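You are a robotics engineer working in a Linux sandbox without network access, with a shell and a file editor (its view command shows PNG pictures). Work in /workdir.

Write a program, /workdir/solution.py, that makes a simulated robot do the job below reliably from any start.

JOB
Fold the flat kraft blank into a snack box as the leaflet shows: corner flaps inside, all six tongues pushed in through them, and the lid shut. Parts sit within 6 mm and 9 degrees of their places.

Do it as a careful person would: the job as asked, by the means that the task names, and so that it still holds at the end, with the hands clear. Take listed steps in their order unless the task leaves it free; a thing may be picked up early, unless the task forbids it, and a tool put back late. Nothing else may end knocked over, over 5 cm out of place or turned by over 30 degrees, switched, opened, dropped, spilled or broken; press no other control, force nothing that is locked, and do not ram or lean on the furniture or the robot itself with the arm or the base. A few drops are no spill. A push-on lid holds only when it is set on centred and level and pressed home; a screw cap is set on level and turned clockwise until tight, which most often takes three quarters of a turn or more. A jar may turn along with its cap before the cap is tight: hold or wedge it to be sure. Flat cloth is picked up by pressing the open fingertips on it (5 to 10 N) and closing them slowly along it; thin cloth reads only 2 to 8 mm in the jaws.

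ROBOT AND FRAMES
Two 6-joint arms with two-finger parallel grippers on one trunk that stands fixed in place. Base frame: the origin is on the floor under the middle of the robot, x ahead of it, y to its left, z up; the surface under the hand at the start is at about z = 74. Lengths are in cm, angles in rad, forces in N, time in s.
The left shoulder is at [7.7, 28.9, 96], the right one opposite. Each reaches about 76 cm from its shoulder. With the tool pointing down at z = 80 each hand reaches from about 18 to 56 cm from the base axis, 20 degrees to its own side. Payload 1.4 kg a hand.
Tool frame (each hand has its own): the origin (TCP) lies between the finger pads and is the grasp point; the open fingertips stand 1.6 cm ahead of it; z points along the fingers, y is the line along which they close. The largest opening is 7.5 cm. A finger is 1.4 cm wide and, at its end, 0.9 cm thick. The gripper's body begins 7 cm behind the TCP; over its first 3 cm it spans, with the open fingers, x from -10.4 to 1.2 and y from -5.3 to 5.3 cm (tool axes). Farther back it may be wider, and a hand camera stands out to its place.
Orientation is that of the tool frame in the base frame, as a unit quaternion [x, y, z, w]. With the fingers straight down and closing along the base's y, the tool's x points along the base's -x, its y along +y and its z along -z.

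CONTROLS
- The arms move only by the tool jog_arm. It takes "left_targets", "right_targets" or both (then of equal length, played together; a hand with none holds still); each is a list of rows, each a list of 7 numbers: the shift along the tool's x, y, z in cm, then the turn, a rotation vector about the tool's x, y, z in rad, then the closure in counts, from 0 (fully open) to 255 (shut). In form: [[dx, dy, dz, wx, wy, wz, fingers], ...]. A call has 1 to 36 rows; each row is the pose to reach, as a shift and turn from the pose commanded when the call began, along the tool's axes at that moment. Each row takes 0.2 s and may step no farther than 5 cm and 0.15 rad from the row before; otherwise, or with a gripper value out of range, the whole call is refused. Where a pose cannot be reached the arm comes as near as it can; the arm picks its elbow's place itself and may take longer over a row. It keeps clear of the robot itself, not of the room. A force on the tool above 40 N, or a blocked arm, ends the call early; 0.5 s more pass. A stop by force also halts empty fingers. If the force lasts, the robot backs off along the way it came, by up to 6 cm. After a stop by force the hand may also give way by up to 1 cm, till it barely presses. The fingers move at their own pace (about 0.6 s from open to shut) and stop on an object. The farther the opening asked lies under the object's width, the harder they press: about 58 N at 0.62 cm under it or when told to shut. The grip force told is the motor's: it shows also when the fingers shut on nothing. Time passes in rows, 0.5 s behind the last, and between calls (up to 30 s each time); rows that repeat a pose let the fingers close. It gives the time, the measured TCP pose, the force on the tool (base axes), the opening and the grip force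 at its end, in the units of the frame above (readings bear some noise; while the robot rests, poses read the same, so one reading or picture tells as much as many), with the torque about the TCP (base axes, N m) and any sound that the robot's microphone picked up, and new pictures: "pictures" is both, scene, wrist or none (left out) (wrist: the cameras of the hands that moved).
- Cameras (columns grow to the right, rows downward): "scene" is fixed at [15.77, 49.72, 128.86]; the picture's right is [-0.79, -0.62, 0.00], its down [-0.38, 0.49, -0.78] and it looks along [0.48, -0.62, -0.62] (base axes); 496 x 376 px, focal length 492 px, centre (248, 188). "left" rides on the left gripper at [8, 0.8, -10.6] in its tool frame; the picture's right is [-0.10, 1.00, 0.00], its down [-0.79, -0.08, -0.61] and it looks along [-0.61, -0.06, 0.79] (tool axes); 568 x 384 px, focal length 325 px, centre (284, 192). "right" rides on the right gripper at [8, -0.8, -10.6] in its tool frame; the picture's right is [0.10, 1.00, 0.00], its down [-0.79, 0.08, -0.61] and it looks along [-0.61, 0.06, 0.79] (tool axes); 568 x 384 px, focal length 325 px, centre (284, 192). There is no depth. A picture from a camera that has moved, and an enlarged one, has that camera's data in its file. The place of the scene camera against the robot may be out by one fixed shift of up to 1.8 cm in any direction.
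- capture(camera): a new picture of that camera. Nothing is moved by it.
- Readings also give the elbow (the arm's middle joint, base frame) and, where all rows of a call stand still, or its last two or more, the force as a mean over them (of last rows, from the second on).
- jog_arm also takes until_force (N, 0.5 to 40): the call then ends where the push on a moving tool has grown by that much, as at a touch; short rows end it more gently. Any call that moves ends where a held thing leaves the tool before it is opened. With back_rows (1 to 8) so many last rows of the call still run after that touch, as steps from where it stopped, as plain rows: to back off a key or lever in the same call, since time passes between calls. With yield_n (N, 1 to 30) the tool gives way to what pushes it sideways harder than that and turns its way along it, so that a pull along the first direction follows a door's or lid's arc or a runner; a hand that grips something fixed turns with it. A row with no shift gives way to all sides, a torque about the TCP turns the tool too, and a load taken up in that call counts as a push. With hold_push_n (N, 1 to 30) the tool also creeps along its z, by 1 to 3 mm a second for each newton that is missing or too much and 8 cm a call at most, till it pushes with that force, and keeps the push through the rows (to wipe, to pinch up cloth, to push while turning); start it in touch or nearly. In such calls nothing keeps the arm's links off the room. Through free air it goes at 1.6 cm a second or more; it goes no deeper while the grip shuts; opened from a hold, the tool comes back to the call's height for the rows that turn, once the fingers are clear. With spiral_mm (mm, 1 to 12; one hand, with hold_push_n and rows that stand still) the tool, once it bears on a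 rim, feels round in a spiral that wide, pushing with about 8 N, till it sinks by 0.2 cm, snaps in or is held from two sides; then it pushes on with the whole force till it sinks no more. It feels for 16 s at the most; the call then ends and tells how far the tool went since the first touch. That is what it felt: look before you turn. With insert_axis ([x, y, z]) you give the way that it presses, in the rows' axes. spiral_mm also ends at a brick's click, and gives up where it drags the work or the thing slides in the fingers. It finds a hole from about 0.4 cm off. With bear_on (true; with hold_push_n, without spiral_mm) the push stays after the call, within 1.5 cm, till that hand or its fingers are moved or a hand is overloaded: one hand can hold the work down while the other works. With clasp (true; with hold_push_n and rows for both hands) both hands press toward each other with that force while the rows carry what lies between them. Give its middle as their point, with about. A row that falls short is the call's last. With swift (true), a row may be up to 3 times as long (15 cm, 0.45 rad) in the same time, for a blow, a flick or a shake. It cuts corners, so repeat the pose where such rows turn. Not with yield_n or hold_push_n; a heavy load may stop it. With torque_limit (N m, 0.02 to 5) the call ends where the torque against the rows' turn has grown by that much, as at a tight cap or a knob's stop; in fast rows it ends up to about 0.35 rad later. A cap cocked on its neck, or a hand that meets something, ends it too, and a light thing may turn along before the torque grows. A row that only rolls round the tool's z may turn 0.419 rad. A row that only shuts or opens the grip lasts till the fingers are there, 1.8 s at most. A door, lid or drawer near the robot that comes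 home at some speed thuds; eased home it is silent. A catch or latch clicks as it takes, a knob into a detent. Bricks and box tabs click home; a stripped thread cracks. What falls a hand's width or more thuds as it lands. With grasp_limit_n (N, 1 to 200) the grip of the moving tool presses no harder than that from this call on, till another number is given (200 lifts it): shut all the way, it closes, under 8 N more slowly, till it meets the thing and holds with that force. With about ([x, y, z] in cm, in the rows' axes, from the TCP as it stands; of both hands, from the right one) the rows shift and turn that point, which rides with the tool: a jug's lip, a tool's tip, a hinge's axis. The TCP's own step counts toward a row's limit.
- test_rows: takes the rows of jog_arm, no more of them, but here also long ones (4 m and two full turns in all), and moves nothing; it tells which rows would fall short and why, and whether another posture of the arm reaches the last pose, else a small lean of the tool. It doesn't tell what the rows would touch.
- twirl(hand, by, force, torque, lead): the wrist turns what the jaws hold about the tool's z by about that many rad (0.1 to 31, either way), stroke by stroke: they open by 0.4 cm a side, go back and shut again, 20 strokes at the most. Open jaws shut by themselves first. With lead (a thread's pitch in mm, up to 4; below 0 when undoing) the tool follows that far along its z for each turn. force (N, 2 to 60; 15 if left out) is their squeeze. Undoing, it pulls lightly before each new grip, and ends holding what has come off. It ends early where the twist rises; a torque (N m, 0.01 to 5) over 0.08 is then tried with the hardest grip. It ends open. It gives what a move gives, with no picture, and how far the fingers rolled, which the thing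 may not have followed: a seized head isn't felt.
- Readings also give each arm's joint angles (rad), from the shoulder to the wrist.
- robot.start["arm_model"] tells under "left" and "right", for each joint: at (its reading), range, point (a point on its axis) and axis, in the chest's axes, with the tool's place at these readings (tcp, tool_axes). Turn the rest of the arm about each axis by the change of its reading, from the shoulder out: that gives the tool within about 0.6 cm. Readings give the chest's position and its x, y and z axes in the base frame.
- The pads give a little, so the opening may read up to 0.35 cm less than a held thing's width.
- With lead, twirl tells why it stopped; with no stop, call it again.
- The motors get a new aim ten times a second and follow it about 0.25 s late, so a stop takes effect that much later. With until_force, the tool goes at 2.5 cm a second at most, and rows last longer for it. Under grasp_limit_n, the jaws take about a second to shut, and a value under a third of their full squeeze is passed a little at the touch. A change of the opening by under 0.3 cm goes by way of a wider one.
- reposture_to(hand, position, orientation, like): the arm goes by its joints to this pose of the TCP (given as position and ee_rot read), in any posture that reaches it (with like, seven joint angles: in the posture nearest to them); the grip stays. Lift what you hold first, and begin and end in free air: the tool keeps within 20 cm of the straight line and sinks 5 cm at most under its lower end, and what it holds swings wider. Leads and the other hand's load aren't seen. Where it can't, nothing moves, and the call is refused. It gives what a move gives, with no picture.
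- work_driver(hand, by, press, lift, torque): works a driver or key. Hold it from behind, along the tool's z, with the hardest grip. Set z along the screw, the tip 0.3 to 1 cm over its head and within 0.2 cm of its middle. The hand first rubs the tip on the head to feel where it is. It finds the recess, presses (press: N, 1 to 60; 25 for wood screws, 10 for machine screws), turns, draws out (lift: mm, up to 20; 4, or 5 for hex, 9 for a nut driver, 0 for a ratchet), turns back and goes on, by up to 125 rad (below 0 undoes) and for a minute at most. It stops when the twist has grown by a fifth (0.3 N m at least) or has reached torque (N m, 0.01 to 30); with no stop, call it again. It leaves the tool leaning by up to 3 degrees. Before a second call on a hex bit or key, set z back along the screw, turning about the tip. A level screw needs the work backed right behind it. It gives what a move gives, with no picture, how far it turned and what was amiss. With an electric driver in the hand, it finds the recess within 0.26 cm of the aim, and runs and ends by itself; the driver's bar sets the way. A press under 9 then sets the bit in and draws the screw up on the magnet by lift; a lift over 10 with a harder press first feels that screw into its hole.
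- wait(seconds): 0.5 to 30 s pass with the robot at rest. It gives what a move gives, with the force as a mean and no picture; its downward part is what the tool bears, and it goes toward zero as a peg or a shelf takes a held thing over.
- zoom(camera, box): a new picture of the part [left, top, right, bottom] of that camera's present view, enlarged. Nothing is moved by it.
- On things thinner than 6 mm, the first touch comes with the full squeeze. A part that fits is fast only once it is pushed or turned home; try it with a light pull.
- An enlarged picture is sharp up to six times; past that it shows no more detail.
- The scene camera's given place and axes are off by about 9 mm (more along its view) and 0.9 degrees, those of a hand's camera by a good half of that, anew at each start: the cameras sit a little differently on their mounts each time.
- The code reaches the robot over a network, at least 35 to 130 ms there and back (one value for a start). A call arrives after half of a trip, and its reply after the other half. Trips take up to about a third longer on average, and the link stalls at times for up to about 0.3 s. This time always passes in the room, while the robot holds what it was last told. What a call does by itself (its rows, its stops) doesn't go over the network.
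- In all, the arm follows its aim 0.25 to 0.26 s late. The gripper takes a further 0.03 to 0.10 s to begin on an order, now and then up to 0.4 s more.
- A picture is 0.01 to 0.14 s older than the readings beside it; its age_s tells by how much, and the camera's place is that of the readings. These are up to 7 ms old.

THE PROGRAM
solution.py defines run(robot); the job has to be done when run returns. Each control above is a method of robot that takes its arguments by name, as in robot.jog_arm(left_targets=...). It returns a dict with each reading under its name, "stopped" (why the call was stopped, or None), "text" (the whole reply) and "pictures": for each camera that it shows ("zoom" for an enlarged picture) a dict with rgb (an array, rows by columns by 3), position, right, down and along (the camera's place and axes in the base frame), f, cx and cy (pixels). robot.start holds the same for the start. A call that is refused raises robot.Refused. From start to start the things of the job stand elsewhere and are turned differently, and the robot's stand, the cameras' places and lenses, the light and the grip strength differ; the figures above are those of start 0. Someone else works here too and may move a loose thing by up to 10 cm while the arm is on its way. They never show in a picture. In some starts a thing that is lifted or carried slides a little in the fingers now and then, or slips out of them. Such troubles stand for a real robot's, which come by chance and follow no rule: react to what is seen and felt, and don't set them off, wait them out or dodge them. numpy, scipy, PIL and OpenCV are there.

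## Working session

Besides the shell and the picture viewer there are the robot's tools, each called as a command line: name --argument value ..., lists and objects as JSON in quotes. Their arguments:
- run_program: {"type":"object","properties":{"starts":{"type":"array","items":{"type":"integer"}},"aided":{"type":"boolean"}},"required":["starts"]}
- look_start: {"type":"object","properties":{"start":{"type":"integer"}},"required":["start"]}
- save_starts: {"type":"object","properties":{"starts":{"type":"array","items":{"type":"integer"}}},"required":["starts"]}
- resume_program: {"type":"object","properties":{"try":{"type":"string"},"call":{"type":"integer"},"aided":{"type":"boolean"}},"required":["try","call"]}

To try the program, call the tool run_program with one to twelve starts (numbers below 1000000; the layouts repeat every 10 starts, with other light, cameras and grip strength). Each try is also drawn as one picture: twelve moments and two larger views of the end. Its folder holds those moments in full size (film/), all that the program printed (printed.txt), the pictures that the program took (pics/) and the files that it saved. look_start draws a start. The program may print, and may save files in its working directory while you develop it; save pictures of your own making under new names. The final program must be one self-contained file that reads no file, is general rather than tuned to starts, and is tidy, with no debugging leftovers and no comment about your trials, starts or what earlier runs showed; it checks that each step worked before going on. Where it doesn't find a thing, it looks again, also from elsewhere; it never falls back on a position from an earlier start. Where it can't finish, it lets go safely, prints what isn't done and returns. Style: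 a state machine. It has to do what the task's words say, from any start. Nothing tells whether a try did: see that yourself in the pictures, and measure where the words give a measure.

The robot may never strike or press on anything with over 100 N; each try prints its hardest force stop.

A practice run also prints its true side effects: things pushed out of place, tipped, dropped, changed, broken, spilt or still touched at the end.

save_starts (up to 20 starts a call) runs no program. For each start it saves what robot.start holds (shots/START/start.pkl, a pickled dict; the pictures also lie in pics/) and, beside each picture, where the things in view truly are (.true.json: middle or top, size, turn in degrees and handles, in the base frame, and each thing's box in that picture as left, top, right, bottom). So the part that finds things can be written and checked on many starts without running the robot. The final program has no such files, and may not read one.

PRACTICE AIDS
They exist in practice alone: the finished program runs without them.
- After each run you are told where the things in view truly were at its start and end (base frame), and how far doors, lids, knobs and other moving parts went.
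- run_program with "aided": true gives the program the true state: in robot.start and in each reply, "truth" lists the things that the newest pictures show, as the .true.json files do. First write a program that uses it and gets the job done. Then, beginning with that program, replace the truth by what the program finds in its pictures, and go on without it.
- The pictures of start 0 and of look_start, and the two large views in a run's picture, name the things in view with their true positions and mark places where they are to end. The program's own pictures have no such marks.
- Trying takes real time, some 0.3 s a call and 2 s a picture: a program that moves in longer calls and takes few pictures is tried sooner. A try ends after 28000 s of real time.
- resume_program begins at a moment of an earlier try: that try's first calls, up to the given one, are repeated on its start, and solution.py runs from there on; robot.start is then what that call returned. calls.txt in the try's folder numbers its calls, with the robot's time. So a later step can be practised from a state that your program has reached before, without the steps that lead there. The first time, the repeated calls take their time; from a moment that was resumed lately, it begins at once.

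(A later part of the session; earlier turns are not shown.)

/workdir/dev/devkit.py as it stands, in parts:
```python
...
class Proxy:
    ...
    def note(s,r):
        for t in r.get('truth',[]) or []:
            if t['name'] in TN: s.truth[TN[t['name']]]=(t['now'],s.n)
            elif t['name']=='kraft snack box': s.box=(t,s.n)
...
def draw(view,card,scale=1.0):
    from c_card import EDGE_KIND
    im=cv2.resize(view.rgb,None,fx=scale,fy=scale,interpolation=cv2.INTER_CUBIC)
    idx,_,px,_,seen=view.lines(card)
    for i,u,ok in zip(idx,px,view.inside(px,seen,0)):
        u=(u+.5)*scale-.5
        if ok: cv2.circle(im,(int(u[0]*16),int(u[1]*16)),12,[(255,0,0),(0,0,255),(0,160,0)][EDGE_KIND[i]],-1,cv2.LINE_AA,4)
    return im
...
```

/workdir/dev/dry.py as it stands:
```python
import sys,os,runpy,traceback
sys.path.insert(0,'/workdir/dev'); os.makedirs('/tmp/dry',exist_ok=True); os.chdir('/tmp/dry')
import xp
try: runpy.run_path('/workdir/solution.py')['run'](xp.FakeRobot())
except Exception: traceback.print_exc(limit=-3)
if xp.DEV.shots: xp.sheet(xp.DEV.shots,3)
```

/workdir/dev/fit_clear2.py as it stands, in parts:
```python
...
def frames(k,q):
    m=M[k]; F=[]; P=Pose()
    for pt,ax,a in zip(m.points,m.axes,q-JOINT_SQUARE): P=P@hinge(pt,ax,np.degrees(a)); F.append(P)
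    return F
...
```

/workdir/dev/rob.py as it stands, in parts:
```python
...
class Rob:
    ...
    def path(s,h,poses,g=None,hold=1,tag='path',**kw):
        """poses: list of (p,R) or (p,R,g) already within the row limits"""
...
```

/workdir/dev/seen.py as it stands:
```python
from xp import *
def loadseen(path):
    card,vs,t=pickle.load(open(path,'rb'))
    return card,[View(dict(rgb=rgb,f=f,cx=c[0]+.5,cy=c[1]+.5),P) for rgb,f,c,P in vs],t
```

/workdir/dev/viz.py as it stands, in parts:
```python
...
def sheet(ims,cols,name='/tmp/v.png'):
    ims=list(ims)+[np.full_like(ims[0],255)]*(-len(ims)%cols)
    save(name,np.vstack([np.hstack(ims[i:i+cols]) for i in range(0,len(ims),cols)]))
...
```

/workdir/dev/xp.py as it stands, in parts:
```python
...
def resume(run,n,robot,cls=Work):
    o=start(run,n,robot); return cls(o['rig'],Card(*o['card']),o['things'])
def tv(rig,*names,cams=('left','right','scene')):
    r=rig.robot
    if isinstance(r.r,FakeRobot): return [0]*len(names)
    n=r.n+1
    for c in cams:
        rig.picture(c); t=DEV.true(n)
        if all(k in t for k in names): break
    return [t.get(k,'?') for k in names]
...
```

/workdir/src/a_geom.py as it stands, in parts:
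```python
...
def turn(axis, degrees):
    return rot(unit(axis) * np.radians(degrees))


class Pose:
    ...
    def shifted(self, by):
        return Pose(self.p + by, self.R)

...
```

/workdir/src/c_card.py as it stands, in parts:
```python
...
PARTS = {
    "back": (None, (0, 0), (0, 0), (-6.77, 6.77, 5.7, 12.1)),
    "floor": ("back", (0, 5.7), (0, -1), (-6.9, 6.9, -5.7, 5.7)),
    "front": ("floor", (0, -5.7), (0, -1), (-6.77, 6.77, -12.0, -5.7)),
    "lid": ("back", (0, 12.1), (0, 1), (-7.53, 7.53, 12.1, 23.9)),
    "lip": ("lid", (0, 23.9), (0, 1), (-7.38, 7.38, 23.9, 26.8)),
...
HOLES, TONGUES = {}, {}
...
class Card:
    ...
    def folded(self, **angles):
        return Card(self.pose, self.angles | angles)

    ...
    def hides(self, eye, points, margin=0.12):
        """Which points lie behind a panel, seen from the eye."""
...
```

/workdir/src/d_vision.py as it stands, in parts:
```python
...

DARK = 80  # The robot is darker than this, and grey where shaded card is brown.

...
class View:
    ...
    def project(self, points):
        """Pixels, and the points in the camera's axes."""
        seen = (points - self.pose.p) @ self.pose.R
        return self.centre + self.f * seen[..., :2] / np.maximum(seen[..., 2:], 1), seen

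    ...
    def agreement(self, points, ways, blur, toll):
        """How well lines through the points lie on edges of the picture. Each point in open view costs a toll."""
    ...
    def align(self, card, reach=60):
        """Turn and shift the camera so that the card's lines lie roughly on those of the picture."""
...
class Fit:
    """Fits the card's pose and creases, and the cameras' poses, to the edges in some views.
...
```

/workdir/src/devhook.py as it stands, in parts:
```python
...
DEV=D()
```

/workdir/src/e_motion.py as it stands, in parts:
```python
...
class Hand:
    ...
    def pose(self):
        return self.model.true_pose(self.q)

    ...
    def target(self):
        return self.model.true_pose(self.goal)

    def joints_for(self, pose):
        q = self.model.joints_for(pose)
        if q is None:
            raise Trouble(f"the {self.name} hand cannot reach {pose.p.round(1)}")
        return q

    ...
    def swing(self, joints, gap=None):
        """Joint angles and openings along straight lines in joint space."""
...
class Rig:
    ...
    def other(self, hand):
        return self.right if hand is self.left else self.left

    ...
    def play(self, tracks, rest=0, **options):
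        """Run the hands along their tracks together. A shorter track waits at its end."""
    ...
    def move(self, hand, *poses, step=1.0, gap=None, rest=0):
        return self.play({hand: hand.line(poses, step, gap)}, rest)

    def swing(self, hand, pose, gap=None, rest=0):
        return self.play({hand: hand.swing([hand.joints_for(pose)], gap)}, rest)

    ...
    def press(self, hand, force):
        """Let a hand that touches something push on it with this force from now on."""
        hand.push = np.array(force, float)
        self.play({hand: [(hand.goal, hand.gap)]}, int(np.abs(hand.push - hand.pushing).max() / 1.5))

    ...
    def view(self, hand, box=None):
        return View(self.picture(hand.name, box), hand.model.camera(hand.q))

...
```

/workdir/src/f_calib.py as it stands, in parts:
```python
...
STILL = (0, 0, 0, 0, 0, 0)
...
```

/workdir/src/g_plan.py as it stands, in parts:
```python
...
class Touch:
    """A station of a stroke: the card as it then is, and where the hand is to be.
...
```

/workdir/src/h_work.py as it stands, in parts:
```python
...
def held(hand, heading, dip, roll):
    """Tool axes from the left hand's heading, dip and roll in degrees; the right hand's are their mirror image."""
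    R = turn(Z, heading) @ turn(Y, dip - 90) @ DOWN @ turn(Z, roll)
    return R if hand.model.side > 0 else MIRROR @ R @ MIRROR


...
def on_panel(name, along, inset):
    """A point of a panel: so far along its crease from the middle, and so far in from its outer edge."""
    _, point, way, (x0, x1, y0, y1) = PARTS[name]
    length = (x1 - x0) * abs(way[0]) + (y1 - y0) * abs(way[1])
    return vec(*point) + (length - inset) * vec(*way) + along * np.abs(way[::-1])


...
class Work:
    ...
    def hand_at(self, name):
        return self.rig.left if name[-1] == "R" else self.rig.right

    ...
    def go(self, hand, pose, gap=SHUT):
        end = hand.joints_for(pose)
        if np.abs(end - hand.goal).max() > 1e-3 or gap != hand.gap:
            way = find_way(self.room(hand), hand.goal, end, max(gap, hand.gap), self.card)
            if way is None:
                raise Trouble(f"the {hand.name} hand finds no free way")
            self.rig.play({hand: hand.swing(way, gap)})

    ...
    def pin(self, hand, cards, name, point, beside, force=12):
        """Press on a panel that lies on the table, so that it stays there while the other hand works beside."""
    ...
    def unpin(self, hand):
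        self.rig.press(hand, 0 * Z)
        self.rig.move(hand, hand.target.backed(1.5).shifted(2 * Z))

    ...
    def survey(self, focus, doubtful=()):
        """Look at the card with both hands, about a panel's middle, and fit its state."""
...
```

resume_program --try "047_start7" --call 214 --aided true

```text
start 7: the program crashed; ended at 488 s after 53 calls; force stops 0; side effects: kraft is still touched; picture: runs/048_start7/film.png
truly, at the start (base frame, cm): kraft snack box middle [44.6, -4.2, 74.0], turned -1.0 degrees; kraft snack box left back tongue middle [33.1, 0.0, 75.0], turned to -0.0 degrees (shut 65.0, open 0.0); kraft snack box left lid skirt middle [36.1, 13.9, 74.3], turned to 12.0 degrees (shut 90.0, open 0.0); kraft snack box left back corner flap middle [36.3, 4.5, 74.0], turned to 0.0 degrees (shut 90.0, open 0.0); kraft snack box left lid tongue middle [35.9, 17.7, 74.4], turned to -0.0 degrees (shut 36.0, open 0.0); kraft snack box left front corner flap middle [34.7, -12.6, 74.7], turned to -0.0 degrees (shut 90.0, open 0.0); kraft snack box left front tongue middle [32.9, -7.8, 75.0], turned to -0.0 degrees (shut 65.0, open 0.0); kraft snack box left lid corner flap middle [36.1, 21.2, 74.3], turned to -0.0 degrees (shut 90.0, open 0.0); kraft snack box left wall middle [34.7, -4.0, 74.7], turned to 11.9 degrees (shut 90.0, open 0.0); kraft snack box front wall middle [44.3, -13.0, 74.7], turned to 11.8 degrees (shut 90.0, open 0.0); kraft snack box lid middle [45.0, 13.7, 74.0], turned to -0.0 degrees (shut 90.0, open 0.0); kraft snack box back wall middle [44.8, 4.7, 74.0], turned to -0.0 degrees (shut 90.0, open 0.0); large gold collar middle [43.5, -30.0, 75.7], turned -90.0 degrees; kraft snack box lid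 lip middle [45.2, 21.0, 74.4], turned to 12.0 degrees (shut 90.0, open 0.0); kraft snack box right front corner flap middle [54.0, -13.1, 74.7], turned to -0.0 degrees (shut 90.0, open 0.0); kraft snack box right back corner flap middle [53.2, 4.0, 74.0], turned to 0.0 degrees (shut 90.0, open 0.0)
truly, at the end (base frame, cm): kraft snack box middle [46.2, 0.1, 74.0], turned 94.0 degrees; kraft snack box right back tongue middle [41.8, 7.8, 78.7], turned to -0.0 degrees (shut 65.0, open 0.0); kraft snack box left wall middle [46.9, -9.5, 75.3], turned to 24.7 degrees (shut 90.0, open 0.0); kraft snack box right wall middle [45.7, 7.6, 77.0], turned to 78.0 degrees (shut 90.0, open 0.0); kraft snack box right back corner flap middle [37.2, 8.0, 74.4], turned to 9.2 degrees (shut 90.0, open 0.0); kraft snack box left back tongue middle [43.1, -11.3, 76.0], turned to -0.0 degrees (shut 65.0, open 0.0); kraft snack box back wall middle [37.4, -0.5, 74.1], turned to 0.9 degrees (shut 90.0, open 0.0); kraft snack box right front tongue middle [49.7, 7.7, 79.7], turned to 103.5 degrees (shut 65.0, open 0.0); kraft snack box left front tongue middle [50.9, -10.8, 76.0], turned to -0.0 degrees (shut 65.0, open 0.0); kraft snack box left front corner flap middle [54.8, -6.2, 77.4], turned to 87.8 degrees (shut 90.0, open 0.0); kraft snack box front wall middle [55.0, 0.7, 74.6], turned to 9.5 degrees (shut 90.0, open 0.0); kraft snack box left back corner flap middle [38.3, -8.8, 74.1], turned to 0.3 degrees (shut 90.0, open 0.0); kraft snack box right front corner flap middle [53.9, 7.2, 77.4], turned to 94.4 degrees (shut 90.0, open 0.0); kraft snack box right lid skirt middle [27.7, 7.9, 74.3], turned to 12.0 degrees (shut 90.0, open 0.0); kraft snack box lid middle [28.3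, -1.0, 74.0], turned to -2.4 degrees (shut 90.0, open 0.0); kraft snack box left lid skirt middle [28.9, -10.0, 74.3], turned to 12.0 degrees (shut 90.0, open 0.0)
truly, parts that move: kraft snack box left back tongue turns from 65 (shut) to 0 (open) degrees: -0 at the start, -0 to -0 on the way, -0 at the end; kraft snack box left lid skirt turns from 90 (shut) to 0 (open) degrees: 12 at the start, 12 to 12 on the way, 12 at the end; kraft snack box left back corner flap turns from 90 (shut) to 0 (open) degrees: 0 at the start, 0 to 0.6 on the way, 0.3 at the end; kraft snack box left lid tongue turns from 36 (shut) to 0 (open) degrees: -0 at the start, -0 to -0 on the way, -0 at the end; kraft snack box left front corner flap turns from 90 (shut) to 0 (open) degrees: -0 at the start, -0.1 to 151.2 on the way, 87.8 at the end; kraft snack box left front tongue turns from 65 (shut) to 0 (open) degrees: -0 at the start, -0 to -0 on the way, -0 at the end; kraft snack box left lid corner flap turns from 90 (shut) to 0 (open) degrees: -0 at the start, -0 to 0.1 on the way, 0.1 at the end; kraft snack box left wall turns from 90 (shut) to 0 (open) degrees: 11.9 at the start, 11.9 to 25.1 on the way, 24.7 at the end
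   edge 0 -0.46 0.11 [-0.67 -2.    0.4 ]
   risen -1.51 0.88
   over wallR=135.5 box=[46.5, 0.1, 74.0] 90.0 t0 
SNAP 048_start7 call 230 
fronttongueR 3 38 0.7 25
   sight (205, 227) [ 0.1   0.   -0.15] 77.3
    in [78.3, 80.6] 0.5 box=[46.5, 0.1, 74.0] 90.0 t0 [0.24 0.04 0.09]
    bend 50 w=0.77 [90.3, 96.8] 0.58 box=[46.5, 0.1, 74.0] 90.0 t0 [ 0.22 -0.03  0.05]
    bend 60 w=0.84 [98.2, 104.3] 0.63 box=[46.5, 0.1, 74.0] 90.0 t0 [0.19 0.08 0.04]
    bend 70 w=0.89 [107.9, 111.9] 0.71 box=[46.5, 0.1, 74.0] 90.0 t0 [ 0.21  0.02 -0.03]
    bend 80 w=0.91 [117.0, 118.7] 0.73 box=[46.5, 0.1, 74.0] 90.0 t0 [ 0.21 -0.03 -0.03]
    out [93.9, 103.6] 1.65 box=[46.3, 0.1, 74.0] 93.0 t0 [ 0.45  0.43 -0.53]
backtongueR 0 38 0.7 25
   sight (183, 296) [-0.16 -0.07  0.61] 85.7
Traceback (most recent call last):
  File "solution.py", line 29, in run
    for t,b in zip(T,opts): crease(w,t,*b)
                            ~~~~~~^^^^^^^^
  File "solution.py", line 12, in crease
    seen=w.sight(hand,[wall]); a=seen.angles[wall]
  File "/workdir/src/h_work.py", line 217, in sight
    raise Trouble("the card is not where it was")
e_motion.Trouble: the card is not where it was
```

```bash
cd /workdir; python3 - <<'E'
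import sys; sys.path.insert(0,'/workdir/dev')
from seen import *
ims=[]
for p in sorted(glob.glob('/workdir/runs/047_start7/zoom_*.pkl'),key=lambda p:p[-7:])+sorted(glob.glob('/workdir/runs/047_start7/side_*.pkl')):
    card,(v,),t=loadseen(p); print(p[-24:],v.rgb.shape,round(v.f))
    ims.append(cv2.resize(v.rgb,(380,257),interpolation=cv2.INTER_AREA))
import os
P=sorted(os.listdir('/workdir/runs/048_start7/pics')); P=[p for p in P if p.endswith('png')]; print(P[-22:])
R=[p for p in P if 'right' in p]
for p in (R[-6],R[-1]): ims.append(cv2.resize(cv2.imread('/workdir/runs/048_start7/pics/'+p)[...,::-1],(380,257),interpolation=cv2.INTER_AREA))
sheet(ims,4,'/tmp/m.png')
E
```

```text
oom_fronttongueR_279.pkl (384, 568, 3) 2305
oom_fronttongueR_280.pkl (384, 568, 3) 2221
zoom_backtongueR_281.pkl (384, 568, 3) 2072
zoom_backtongueR_282.pkl (384, 568, 3) 2072
oom_fronttongueL_352.pkl (384, 568, 3) 2169
oom_fronttongueL_353.pkl (384, 568, 3) 2394
zoom_backtongueL_354.pkl (384, 568, 3) 2010
zoom_backtongueL_355.pkl (384, 568, 3) 2144
/047_start7/side_270.pkl (384, 568, 3) 325
/047_start7/side_343.pkl (384, 568, 3) 325
['258_right.png', '272_scene.png', '280_left.png', '286_right.png', '292_right.png', '297_right.png', '302_right.png', '307_right.png', '311_right.png', '314_left.png']
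```

View /tmp/m.png

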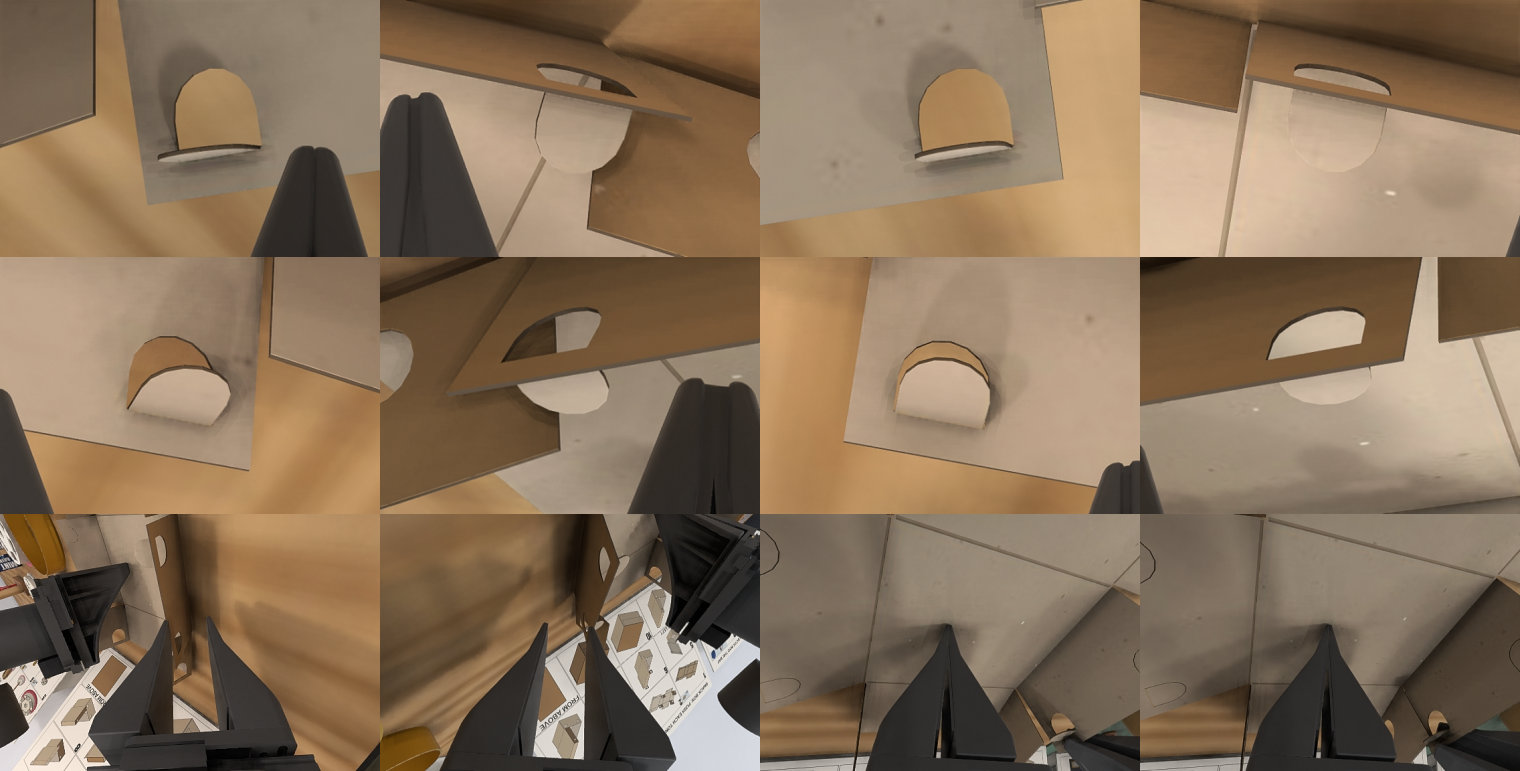

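```bash
cd /workdir; cat > solution.py <<'E'
import sys
sys.path.insert(0,'/workdir/dev')
from xp import *
def stations(w,hand,card,name,dip,lean,gap):
    side=hand.model.side; out=card.pose.R@(*PARTS[name][2],0); edge=on_panel(name,0,0)
    heading=turn(Z,np.degrees(np.arctan2(-out[0]*side,out[1]*side)))
    R=heading@turn(X,-side*lean)@held(hand,0,dip,0); s=-np.sign(R[:,1]@out)
    corner=(TIP_HALF,s*0.45 if not gap else -s*gap/2,0)
    def st(a,away=0,up=0,inset=0):
        c=card.folded(**{name:a}); return Touch(c,c.at(name,edge)+(away-inset)*out+(up-0.03)*Z,lead=corner,ride=R,gap=gap,without=(name,))
    return st,out
def trial(w,hand,card,name,dip=70,lean=-3,force=3,up=.8,gap=0,step=.4):
    rig=w.rig; st,out=stations(w,hand,card,name,dip,lean,gap)
    rig.play({hand:hand.swing([hand.joints_for(st(0,.9,2.5).pose())],gap)})
    rig.move(hand,st(0,.9).pose(),step=.6); rig.press(hand,-2*Z)
    rig.move(hand,st(0).pose(),step=.4); rig.press(hand,-2*Z-(force+1.4)*out)
    o=hand.pose.p-hand.target.p
    off=np.clip(o@out,-.6,.3)*out+np.clip(o[2],-.5,.5)*Z
    hand.push=up*Z-force*out
    rig.move(hand,*[st(a).pose().shifted(off) for a in (0,7,14,21)],step=step)
    r=hand.pose.p-hand.target.p
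    a=tv(rig,name,cams=(hand.name,rig.other(hand).name))
    print(f'  dip{dip} lean{lean} F{force} up{up} gap{gap} step{step}: edge {o@out:.2f} {o[2]:.2f} risen {r@out:.2f} {r[2]:.2f}',a)
    hand.push=0*Z
    rig.move(hand,st(0,1.5,2).pose(),st(0,1.5,4).pose(),step=1.2)
    if a[0]=='?' or a[0]>3:
        st,_=stations(w,hand,card,name,70,0,0)
        rig.play({hand:hand.swing([hand.joints_for(st(0,0,4,.3).pose())],0)})
        rig.move(hand,st(0,0,-1.5,.3).pose(),step=.9,rest=6); rig.move(hand,st(0,0,3,.3).pose(),step=1.5)
def run(robot):
    w=resume('046_start7',116,robot); rig=w.rig; L,R=rig.hands; DEV.verbose=DEV.fake
    w.card=w.card.folded(wallL=25,backtongueL=0)
    V=[{},dict(lean=5),dict(lean=12),dict(lean=-10),dict(gap=2.5,lean=5),dict(gap=5,lean=3),dict(force=5),dict(force=2),dict(dip=87),dict(dip=58),dict(step=.15),dict(up=2),dict(lean=20),dict(gap=2.5,lean=12),{}]
    for n,s in SIDES.items():
        name='backflap'+n; h=w.hand_at(n); o=rig.other(h); card=w.card
        sts=[stations(w,h,card,name,v.get('dip',70),v.get('lean',-3),v.get('gap',0))[0](20,-1.5) for v in V]
        w.pin(o,[card],'back',(-3*s,8.9),[(t.pose(),t.gap) for t in sts])
        w.go(h,stations(w,h,card,name,70,0,0)[0](0,.9,3).pose())
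        print(name)
        for v in V: trial(w,h,card,name,**v)
        w.unpin(o); w.survey('floor')
E
time python3 dev/dry.py | tail -5
```

```text
  dip70 lean20 F3 up0.8 gap0 step0.4: edge 0.00 0.00 risen 0.00 0.00 [0]
  dip70 lean12 F3 up0.8 gap2.5 step0.4: edge 0.00 0.00 risen 0.00 0.00 [0]
  dip70 lean-3 F3 up0.8 gap0 step0.4: edge 0.00 0.00 risen 0.00 0.00 [0]
   choose L (-65, 78, 0) -0.3/-4.5
   choose R (-65, 62, 0) -0.1/-3.2
real	0m16.272s
user	0m12.587s
sys	0m1.325s
```

resume_program --try "046_start7" --call 116 --aided true

```text
start 7: the program ran to its end; ended at 725 s after 356 calls; force stops 0; side effects: none; picture: runs/049_start7/film.png
truly, at the start (base frame, cm): kraft snack box middle [44.6, -4.2, 74.0], turned -1.0 degrees; kraft snack box left back tongue middle [33.1, 0.0, 75.0], turned to -0.0 degrees (shut 65.0, open 0.0); kraft snack box left lid skirt middle [36.1, 13.9, 74.3], turned to 12.0 degrees (shut 90.0, open 0.0); kraft snack box left back corner flap middle [36.3, 4.5, 74.0], turned to 0.0 degrees (shut 90.0, open 0.0); kraft snack box left lid tongue middle [35.9, 17.7, 74.4], turned to -0.0 degrees (shut 36.0, open 0.0); kraft snack box left front corner flap middle [34.7, -12.6, 74.7], turned to -0.0 degrees (shut 90.0, open 0.0); kraft snack box left front tongue middle [32.9, -7.8, 75.0], turned to -0.0 degrees (shut 65.0, open 0.0); kraft snack box left lid corner flap middle [36.1, 21.2, 74.3], turned to -0.0 degrees (shut 90.0, open 0.0); kraft snack box left wall middle [34.7, -4.0, 74.7], turned to 11.9 degrees (shut 90.0, open 0.0); kraft snack box front wall middle [44.3, -13.0, 74.7], turned to 11.8 degrees (shut 90.0, open 0.0); kraft snack box lid middle [45.0, 13.7, 74.0], turned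 to -0.0 degrees (shut 90.0, open 0.0); kraft snack box back wall middle [44.8, 4.7, 74.0], turned to -0.0 degrees (shut 90.0, open 0.0); large gold collar middle [43.5, -30.0, 75.7], turned -90.0 degrees; kraft snack box lid lip middle [45.2, 21.0, 74.4], turned to 12.0 degrees (shut 90.0, open 0.0); kraft snack box right front corner flap middle [54.0, -13.1, 74.7], turned to -0.0 degrees (shut 90.0, open 0.0); kraft snack box right back corner flap middle [53.2, 4.0, 74.0], turned to 0.0 degrees (shut 90.0, open 0.0)
truly, at the end (base frame, cm): kraft snack box middle [46.8, 0.1, 74.1], turned 90.0 degrees; kraft snack box left back tongue middle [42.9, -11.3, 75.7], turned to -0.0 degrees (shut 65.0, open 0.0); kraft snack box left wall middle [46.8, -9.6, 75.1], turned to 19.7 degrees (shut 90.0, open 0.0); kraft snack box right back tongue middle [42.8, 11.7, 75.0], turned to -0.0 degrees (shut 65.0, open 0.0); kraft snack box left back corner flap middle [38.3, -8.3, 74.4], turned to 9.7 degrees (shut 90.0, open 0.0); kraft snack box right wall middle [46.7, 10.0, 74.7], turned to 11.7 degrees (shut 90.0, open 0.0); kraft snack box left front tongue middle [50.7, -11.2, 75.7], turned to -0.0 degrees (shut 65.0, open 0.0); kraft snack box right back corner flap middle [38.2, 8.5, 74.3], turned to 7.1 degrees (shut 90.0, open 0.0); kraft snack box right front tongue middle [50.6, 11.7, 75.0], turned to -0.0 degrees (shut 65.0, open 0.0); kraft snack box right front corner flap middle [55.1, 9.8, 75.3], turned to -0.1 degrees (shut 90.0, open 0.0); kraft snack box left front corner flap middle [55.2, -9.5, 75.3], turned to -0.2 degrees (shut 90.0, open 0.0); kraft snack box back wall middle [37.9, 0.1, 74.1], turned to 0.0 degrees (shut 90.0, open 0.0); kraft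 snack box left lid skirt middle [28.9, -8.9, 74.3], turned to 12.0 degrees (shut 90.0, open 0.0); kraft snack box front wall middle [55.3, 0.2, 75.3], turned to 24.3 degrees (shut 90.0, open 0.0); kraft snack box right lid skirt middle [28.8, 9.0, 74.3], turned to 12.0 degrees (shut 90.0, open 0.0); large gold collar middle [43.5, -30.0, 75.7], turned -90.0 degrees
truly, parts that move: kraft snack box left back tongue turns from 65 (shut) to 0 (open) degrees: -0 at the start, -0 to -0 on the way, -0 at the end; kraft snack box left lid skirt turns from 90 (shut) to 0 (open) degrees: 12 at the start, 12 to 12 on the way, 12 at the end; kraft snack box left back corner flap turns from 90 (shut) to 0 (open) degrees: 0 at the start, 0 to 55.4 on the way, 9.7 at the end; kraft snack box left lid tongue turns from 36 (shut) to 0 (open) degrees: -0 at the start, -0 to -0 on the way, -0 at the end; kraft snack box left front corner flap turns from 90 (shut) to 0 (open) degrees: -0 at the start, -0.2 to -0 on the way, -0.2 at the end; kraft snack box left front tongue turns from 65 (shut) to 0 (open) degrees: -0 at the start, -0 to -0 on the way, -0 at the end; kraft snack box left lid corner flap turns from 90 (shut) to 0 (open) degrees: -0 at the start, -0 to 0.1 on the way, 0 at the end; kraft snack box left wall turns from 90 (shut) to 0 (open) degrees: 11.9 at the start, 11.9 to 25.1 on the way, 19.7 at the end
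3 up0.8 gap0 step0.4: edge -0.10 -0.11 risen -0.02 0.04 [22.2]
  dip70 lean5 F3 up0.8 gap0 step0.4: edge -0.16 -0.02 risen -0.04 0.08 [25.3]
  dip70 lean12 F3 up0.8 gap0 step0.4: edge -1.89 0.49 risen -1.92 0.91 [5.3]
  dip70 lean-10 F3 up0.8 gap0 step0.4: edge -0.07 -0.13 risen -0.14 0.16 [29.6]
  dip70 lean5 F3 up0.8 gap2.5 step0.4: edge -0.49 -0.01 risen -1.50 0.67 [10.5]
  dip70 lean3 F3 up0.8 gap5 step0.4: edge -0.46 -0.05 risen -1.48 0.58 [9.7]
  dip70 lean-3 F5 up0.8 gap0 step0.4: edge -0.20 -0.12 risen -0.39 0.46 [35.4]
  dip70 lean-3 F2 up0.8 gap0 step0.4: edge -0.14 -0.13 risen -0.15 0.10 [31.2]
  dip87 lean-3 F3 up0.8 gap0 step0.4: edge -0.22 -0.11 risen -0.36 0.39 [37.1]
  dip58 lean-3 F3 up0.8 gap0 step0.4: edge -0.14 -0.14 risen -0.12 0.06 [28.4]
  dip70 lean-3 F3 up0.8 gap0 step0.15: edge -0.19 -0.12 risen -0.20 0.09 [31.5]
  dip70 lean-3 F3 up2 gap0 step0.4: edge -0.21 -0.11 risen -0.35 0.44 [37.7]
  dip70 lean20 F3 up0.8 gap0 step0.4: edge -1.27 0.67 risen -1.73 1.00 [8.5]
  dip70 lean12 F3 up0.8 gap2.5 step0.4: edge -0.57 0.26 risen -1.21 0.57 [55.4]
  dip70 lean-3 F3 up0.8 gap0 step0.4: edge -0.30 -0.11 risen -0.24 0.21 [34.9]
  SEEN 294 t=203 (1378, 1416) [46.   0.8] 91.4 wallL=19 backflapL=1(10)
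backflapR
  dip70 lean-3 F3 up0.8 gap0 step0.4: edge -0.03 -0.08 risen 0.03 0.02 [21.0]
  dip70 lean5 F3 up0.8 gap0 step0.4: edge -0.09 0.01 risen 0.03 -0.01 [24.0]
  dip70 lean12 F3 up0.8 gap0 step0.4: edge 0.24 0.21 risen -1.62 0.77 [7.2]
  dip70 lean-10 F3 up0.8 gap0 step0.4: edge -0.03 -0.07 risen -0.10 0.08 [27.3]
  dip70 lean5 F3 up0.8 gap2.5 step0.4: edge -0.42 0.02 risen -0.06 0.10 [27.8]
  dip70 lean3 F3 up0.8 gap5 step0.4: edge -0.39 0.00 risen -0.13 0.02 [29.1]
  dip70 lean-3 F5 up0.8 gap0 step0.4: edge -0.11 -0.06 risen -0.34 0.36 [33.2]
  dip70 lean-3 F2 up0.8 gap0 step0.4: edge -0.01 -0.09 risen -0.05 -0.00 [26.9]
  dip87 lean-3 F3 up0.8 gap0 step0.4: edge -0.08 -0.06 risen -0.20 0.18 [30.9]
  dip58 lean-3 F3 up0.8 gap0 step0.4: edge -0.15 -0.07 risen -0.06 0.04 [28.3]
  dip70 lean-3 F3 up0.8 gap0 step0.15: edge -0.11 -0.07 risen -0.00 -0.12 [25.9]
  dip70 lean-3 F3 up2 gap0 step0.4: edge -0.10 -0.08 risen -0.20 0.29 [32.7]
  dip70 lean20 F3 up0.8 gap0 step0.4: edge -0.44 0.28 risen -1.44 0.73 [10.6]
  dip70 lean12 F3 up0.8 gap2.5 step0.4: edge -0.41 0.08 risen -0.20 0.12 [30.6]
  dip70 lean-3 F3 up0.8 gap0 step0.4: edge -0.09 -0.08 risen -0.12 0.08 [28.9]
  SEEN 472 t=398 (1408, 1447) [46.   0.8] 91.0 backflapL=1(10) backflapR=7
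```

```bash
cd /workdir; cat >> src/d_vision.py <<'E'


def gauge_tongue(card, tongue, view):
    """A tongue's angle in an enlarged view of it, or 0 where nothing stands out of its opening."""
    view.align(card)
    view.prior = view.pose
    Fit(card, [view], STILL, {}, (0.3, 0.3, 0.3, 1, 1, 1), (20, 14, 10, 7, 5))
    outline = np.pad(TONGUES[tongue], ((0, 0), (0, 1)))
    rim = view.project(card.frames[PARTS[tongue][0]] @ outline)[0]
    view.dark = view.dark | (cv2.polylines(np.zeros(view.dark.shape, "u1"), [rim.astype("i4")], True, 1, 16) > 0)
    view.fields = {}
    ways = np.repeat(np.diff(outline, axis=0), 5, 0)
    points = np.repeat(outline[:-1], 5, 0) + ways * np.resize(np.arange(0.1, 1, 0.2), len(ways))[:, None]
    angles, scores = np.arange(10, 135), []
    for angle in angles:
        folded = card.folded(**{tongue: angle})
        frame = folded.frames[tongue]
        shown = ~folded.hides(view.pose.p, frame @ points, 0)
        scores.append(view.agreement((frame @ points)[shown], ways[shown] @ frame.R.T, 3, 0.05))
    DEV.note("gauge", tongue, angles[np.argmax(scores)], max(scores))  # DEV
    return angles[np.argmax(scores)] if max(scores) > 4 else 0
E
sed -i 's/^DARK = 80 /STILL = (0, 0, 0, 0, 0, 0)\nDARK = 80 /' src/d_vision.py; sed -i '/^STILL = /d' src/f_calib.py
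python3 - <<'E'
import sys; sys.path.insert(0,'/workdir/dev')
from seen import *
ims=[]
for p in sorted(glob.glob('/workdir/runs/047_start7/zoom_*.pkl'),key=lambda p:p[-7:]):
    card,(v,),t=loadseen(p); n=p.split('_')[-2]; t0=time.time()
    a=gauge_tongue(card,n,v); print(n,a,t.get(n),'%.1fs'%(time.time()-t0))
    ims.append(draw(v,card.folded(**{n:a}),.66))
sheet(ims,4,'/tmp/m.png')
E
```

```text
   gauge fronttongueR 87 7.76
fronttongueR 87 87.6 1.8s
   gauge fronttongueR 82 14.64
fronttongueR 82 87.6 1.6s
   gauge backtongueR 87 10.55
backtongueR 87 87.6 1.4s
   gauge backtongueR 82 9.41
backtongueR 82 87.6 1.6s
   gauge fronttongueL 72 18.1
fronttongueL 72 71.9 1.6s
   gauge fronttongueL 73 15.81
fronttongueL 73 71.9 1.5s
   gauge backtongueL 65 12.4
backtongueL 65 64.7 1.6s
   gauge backtongueL 66 12.72
backtongueL 66 64.7 1.4s
```

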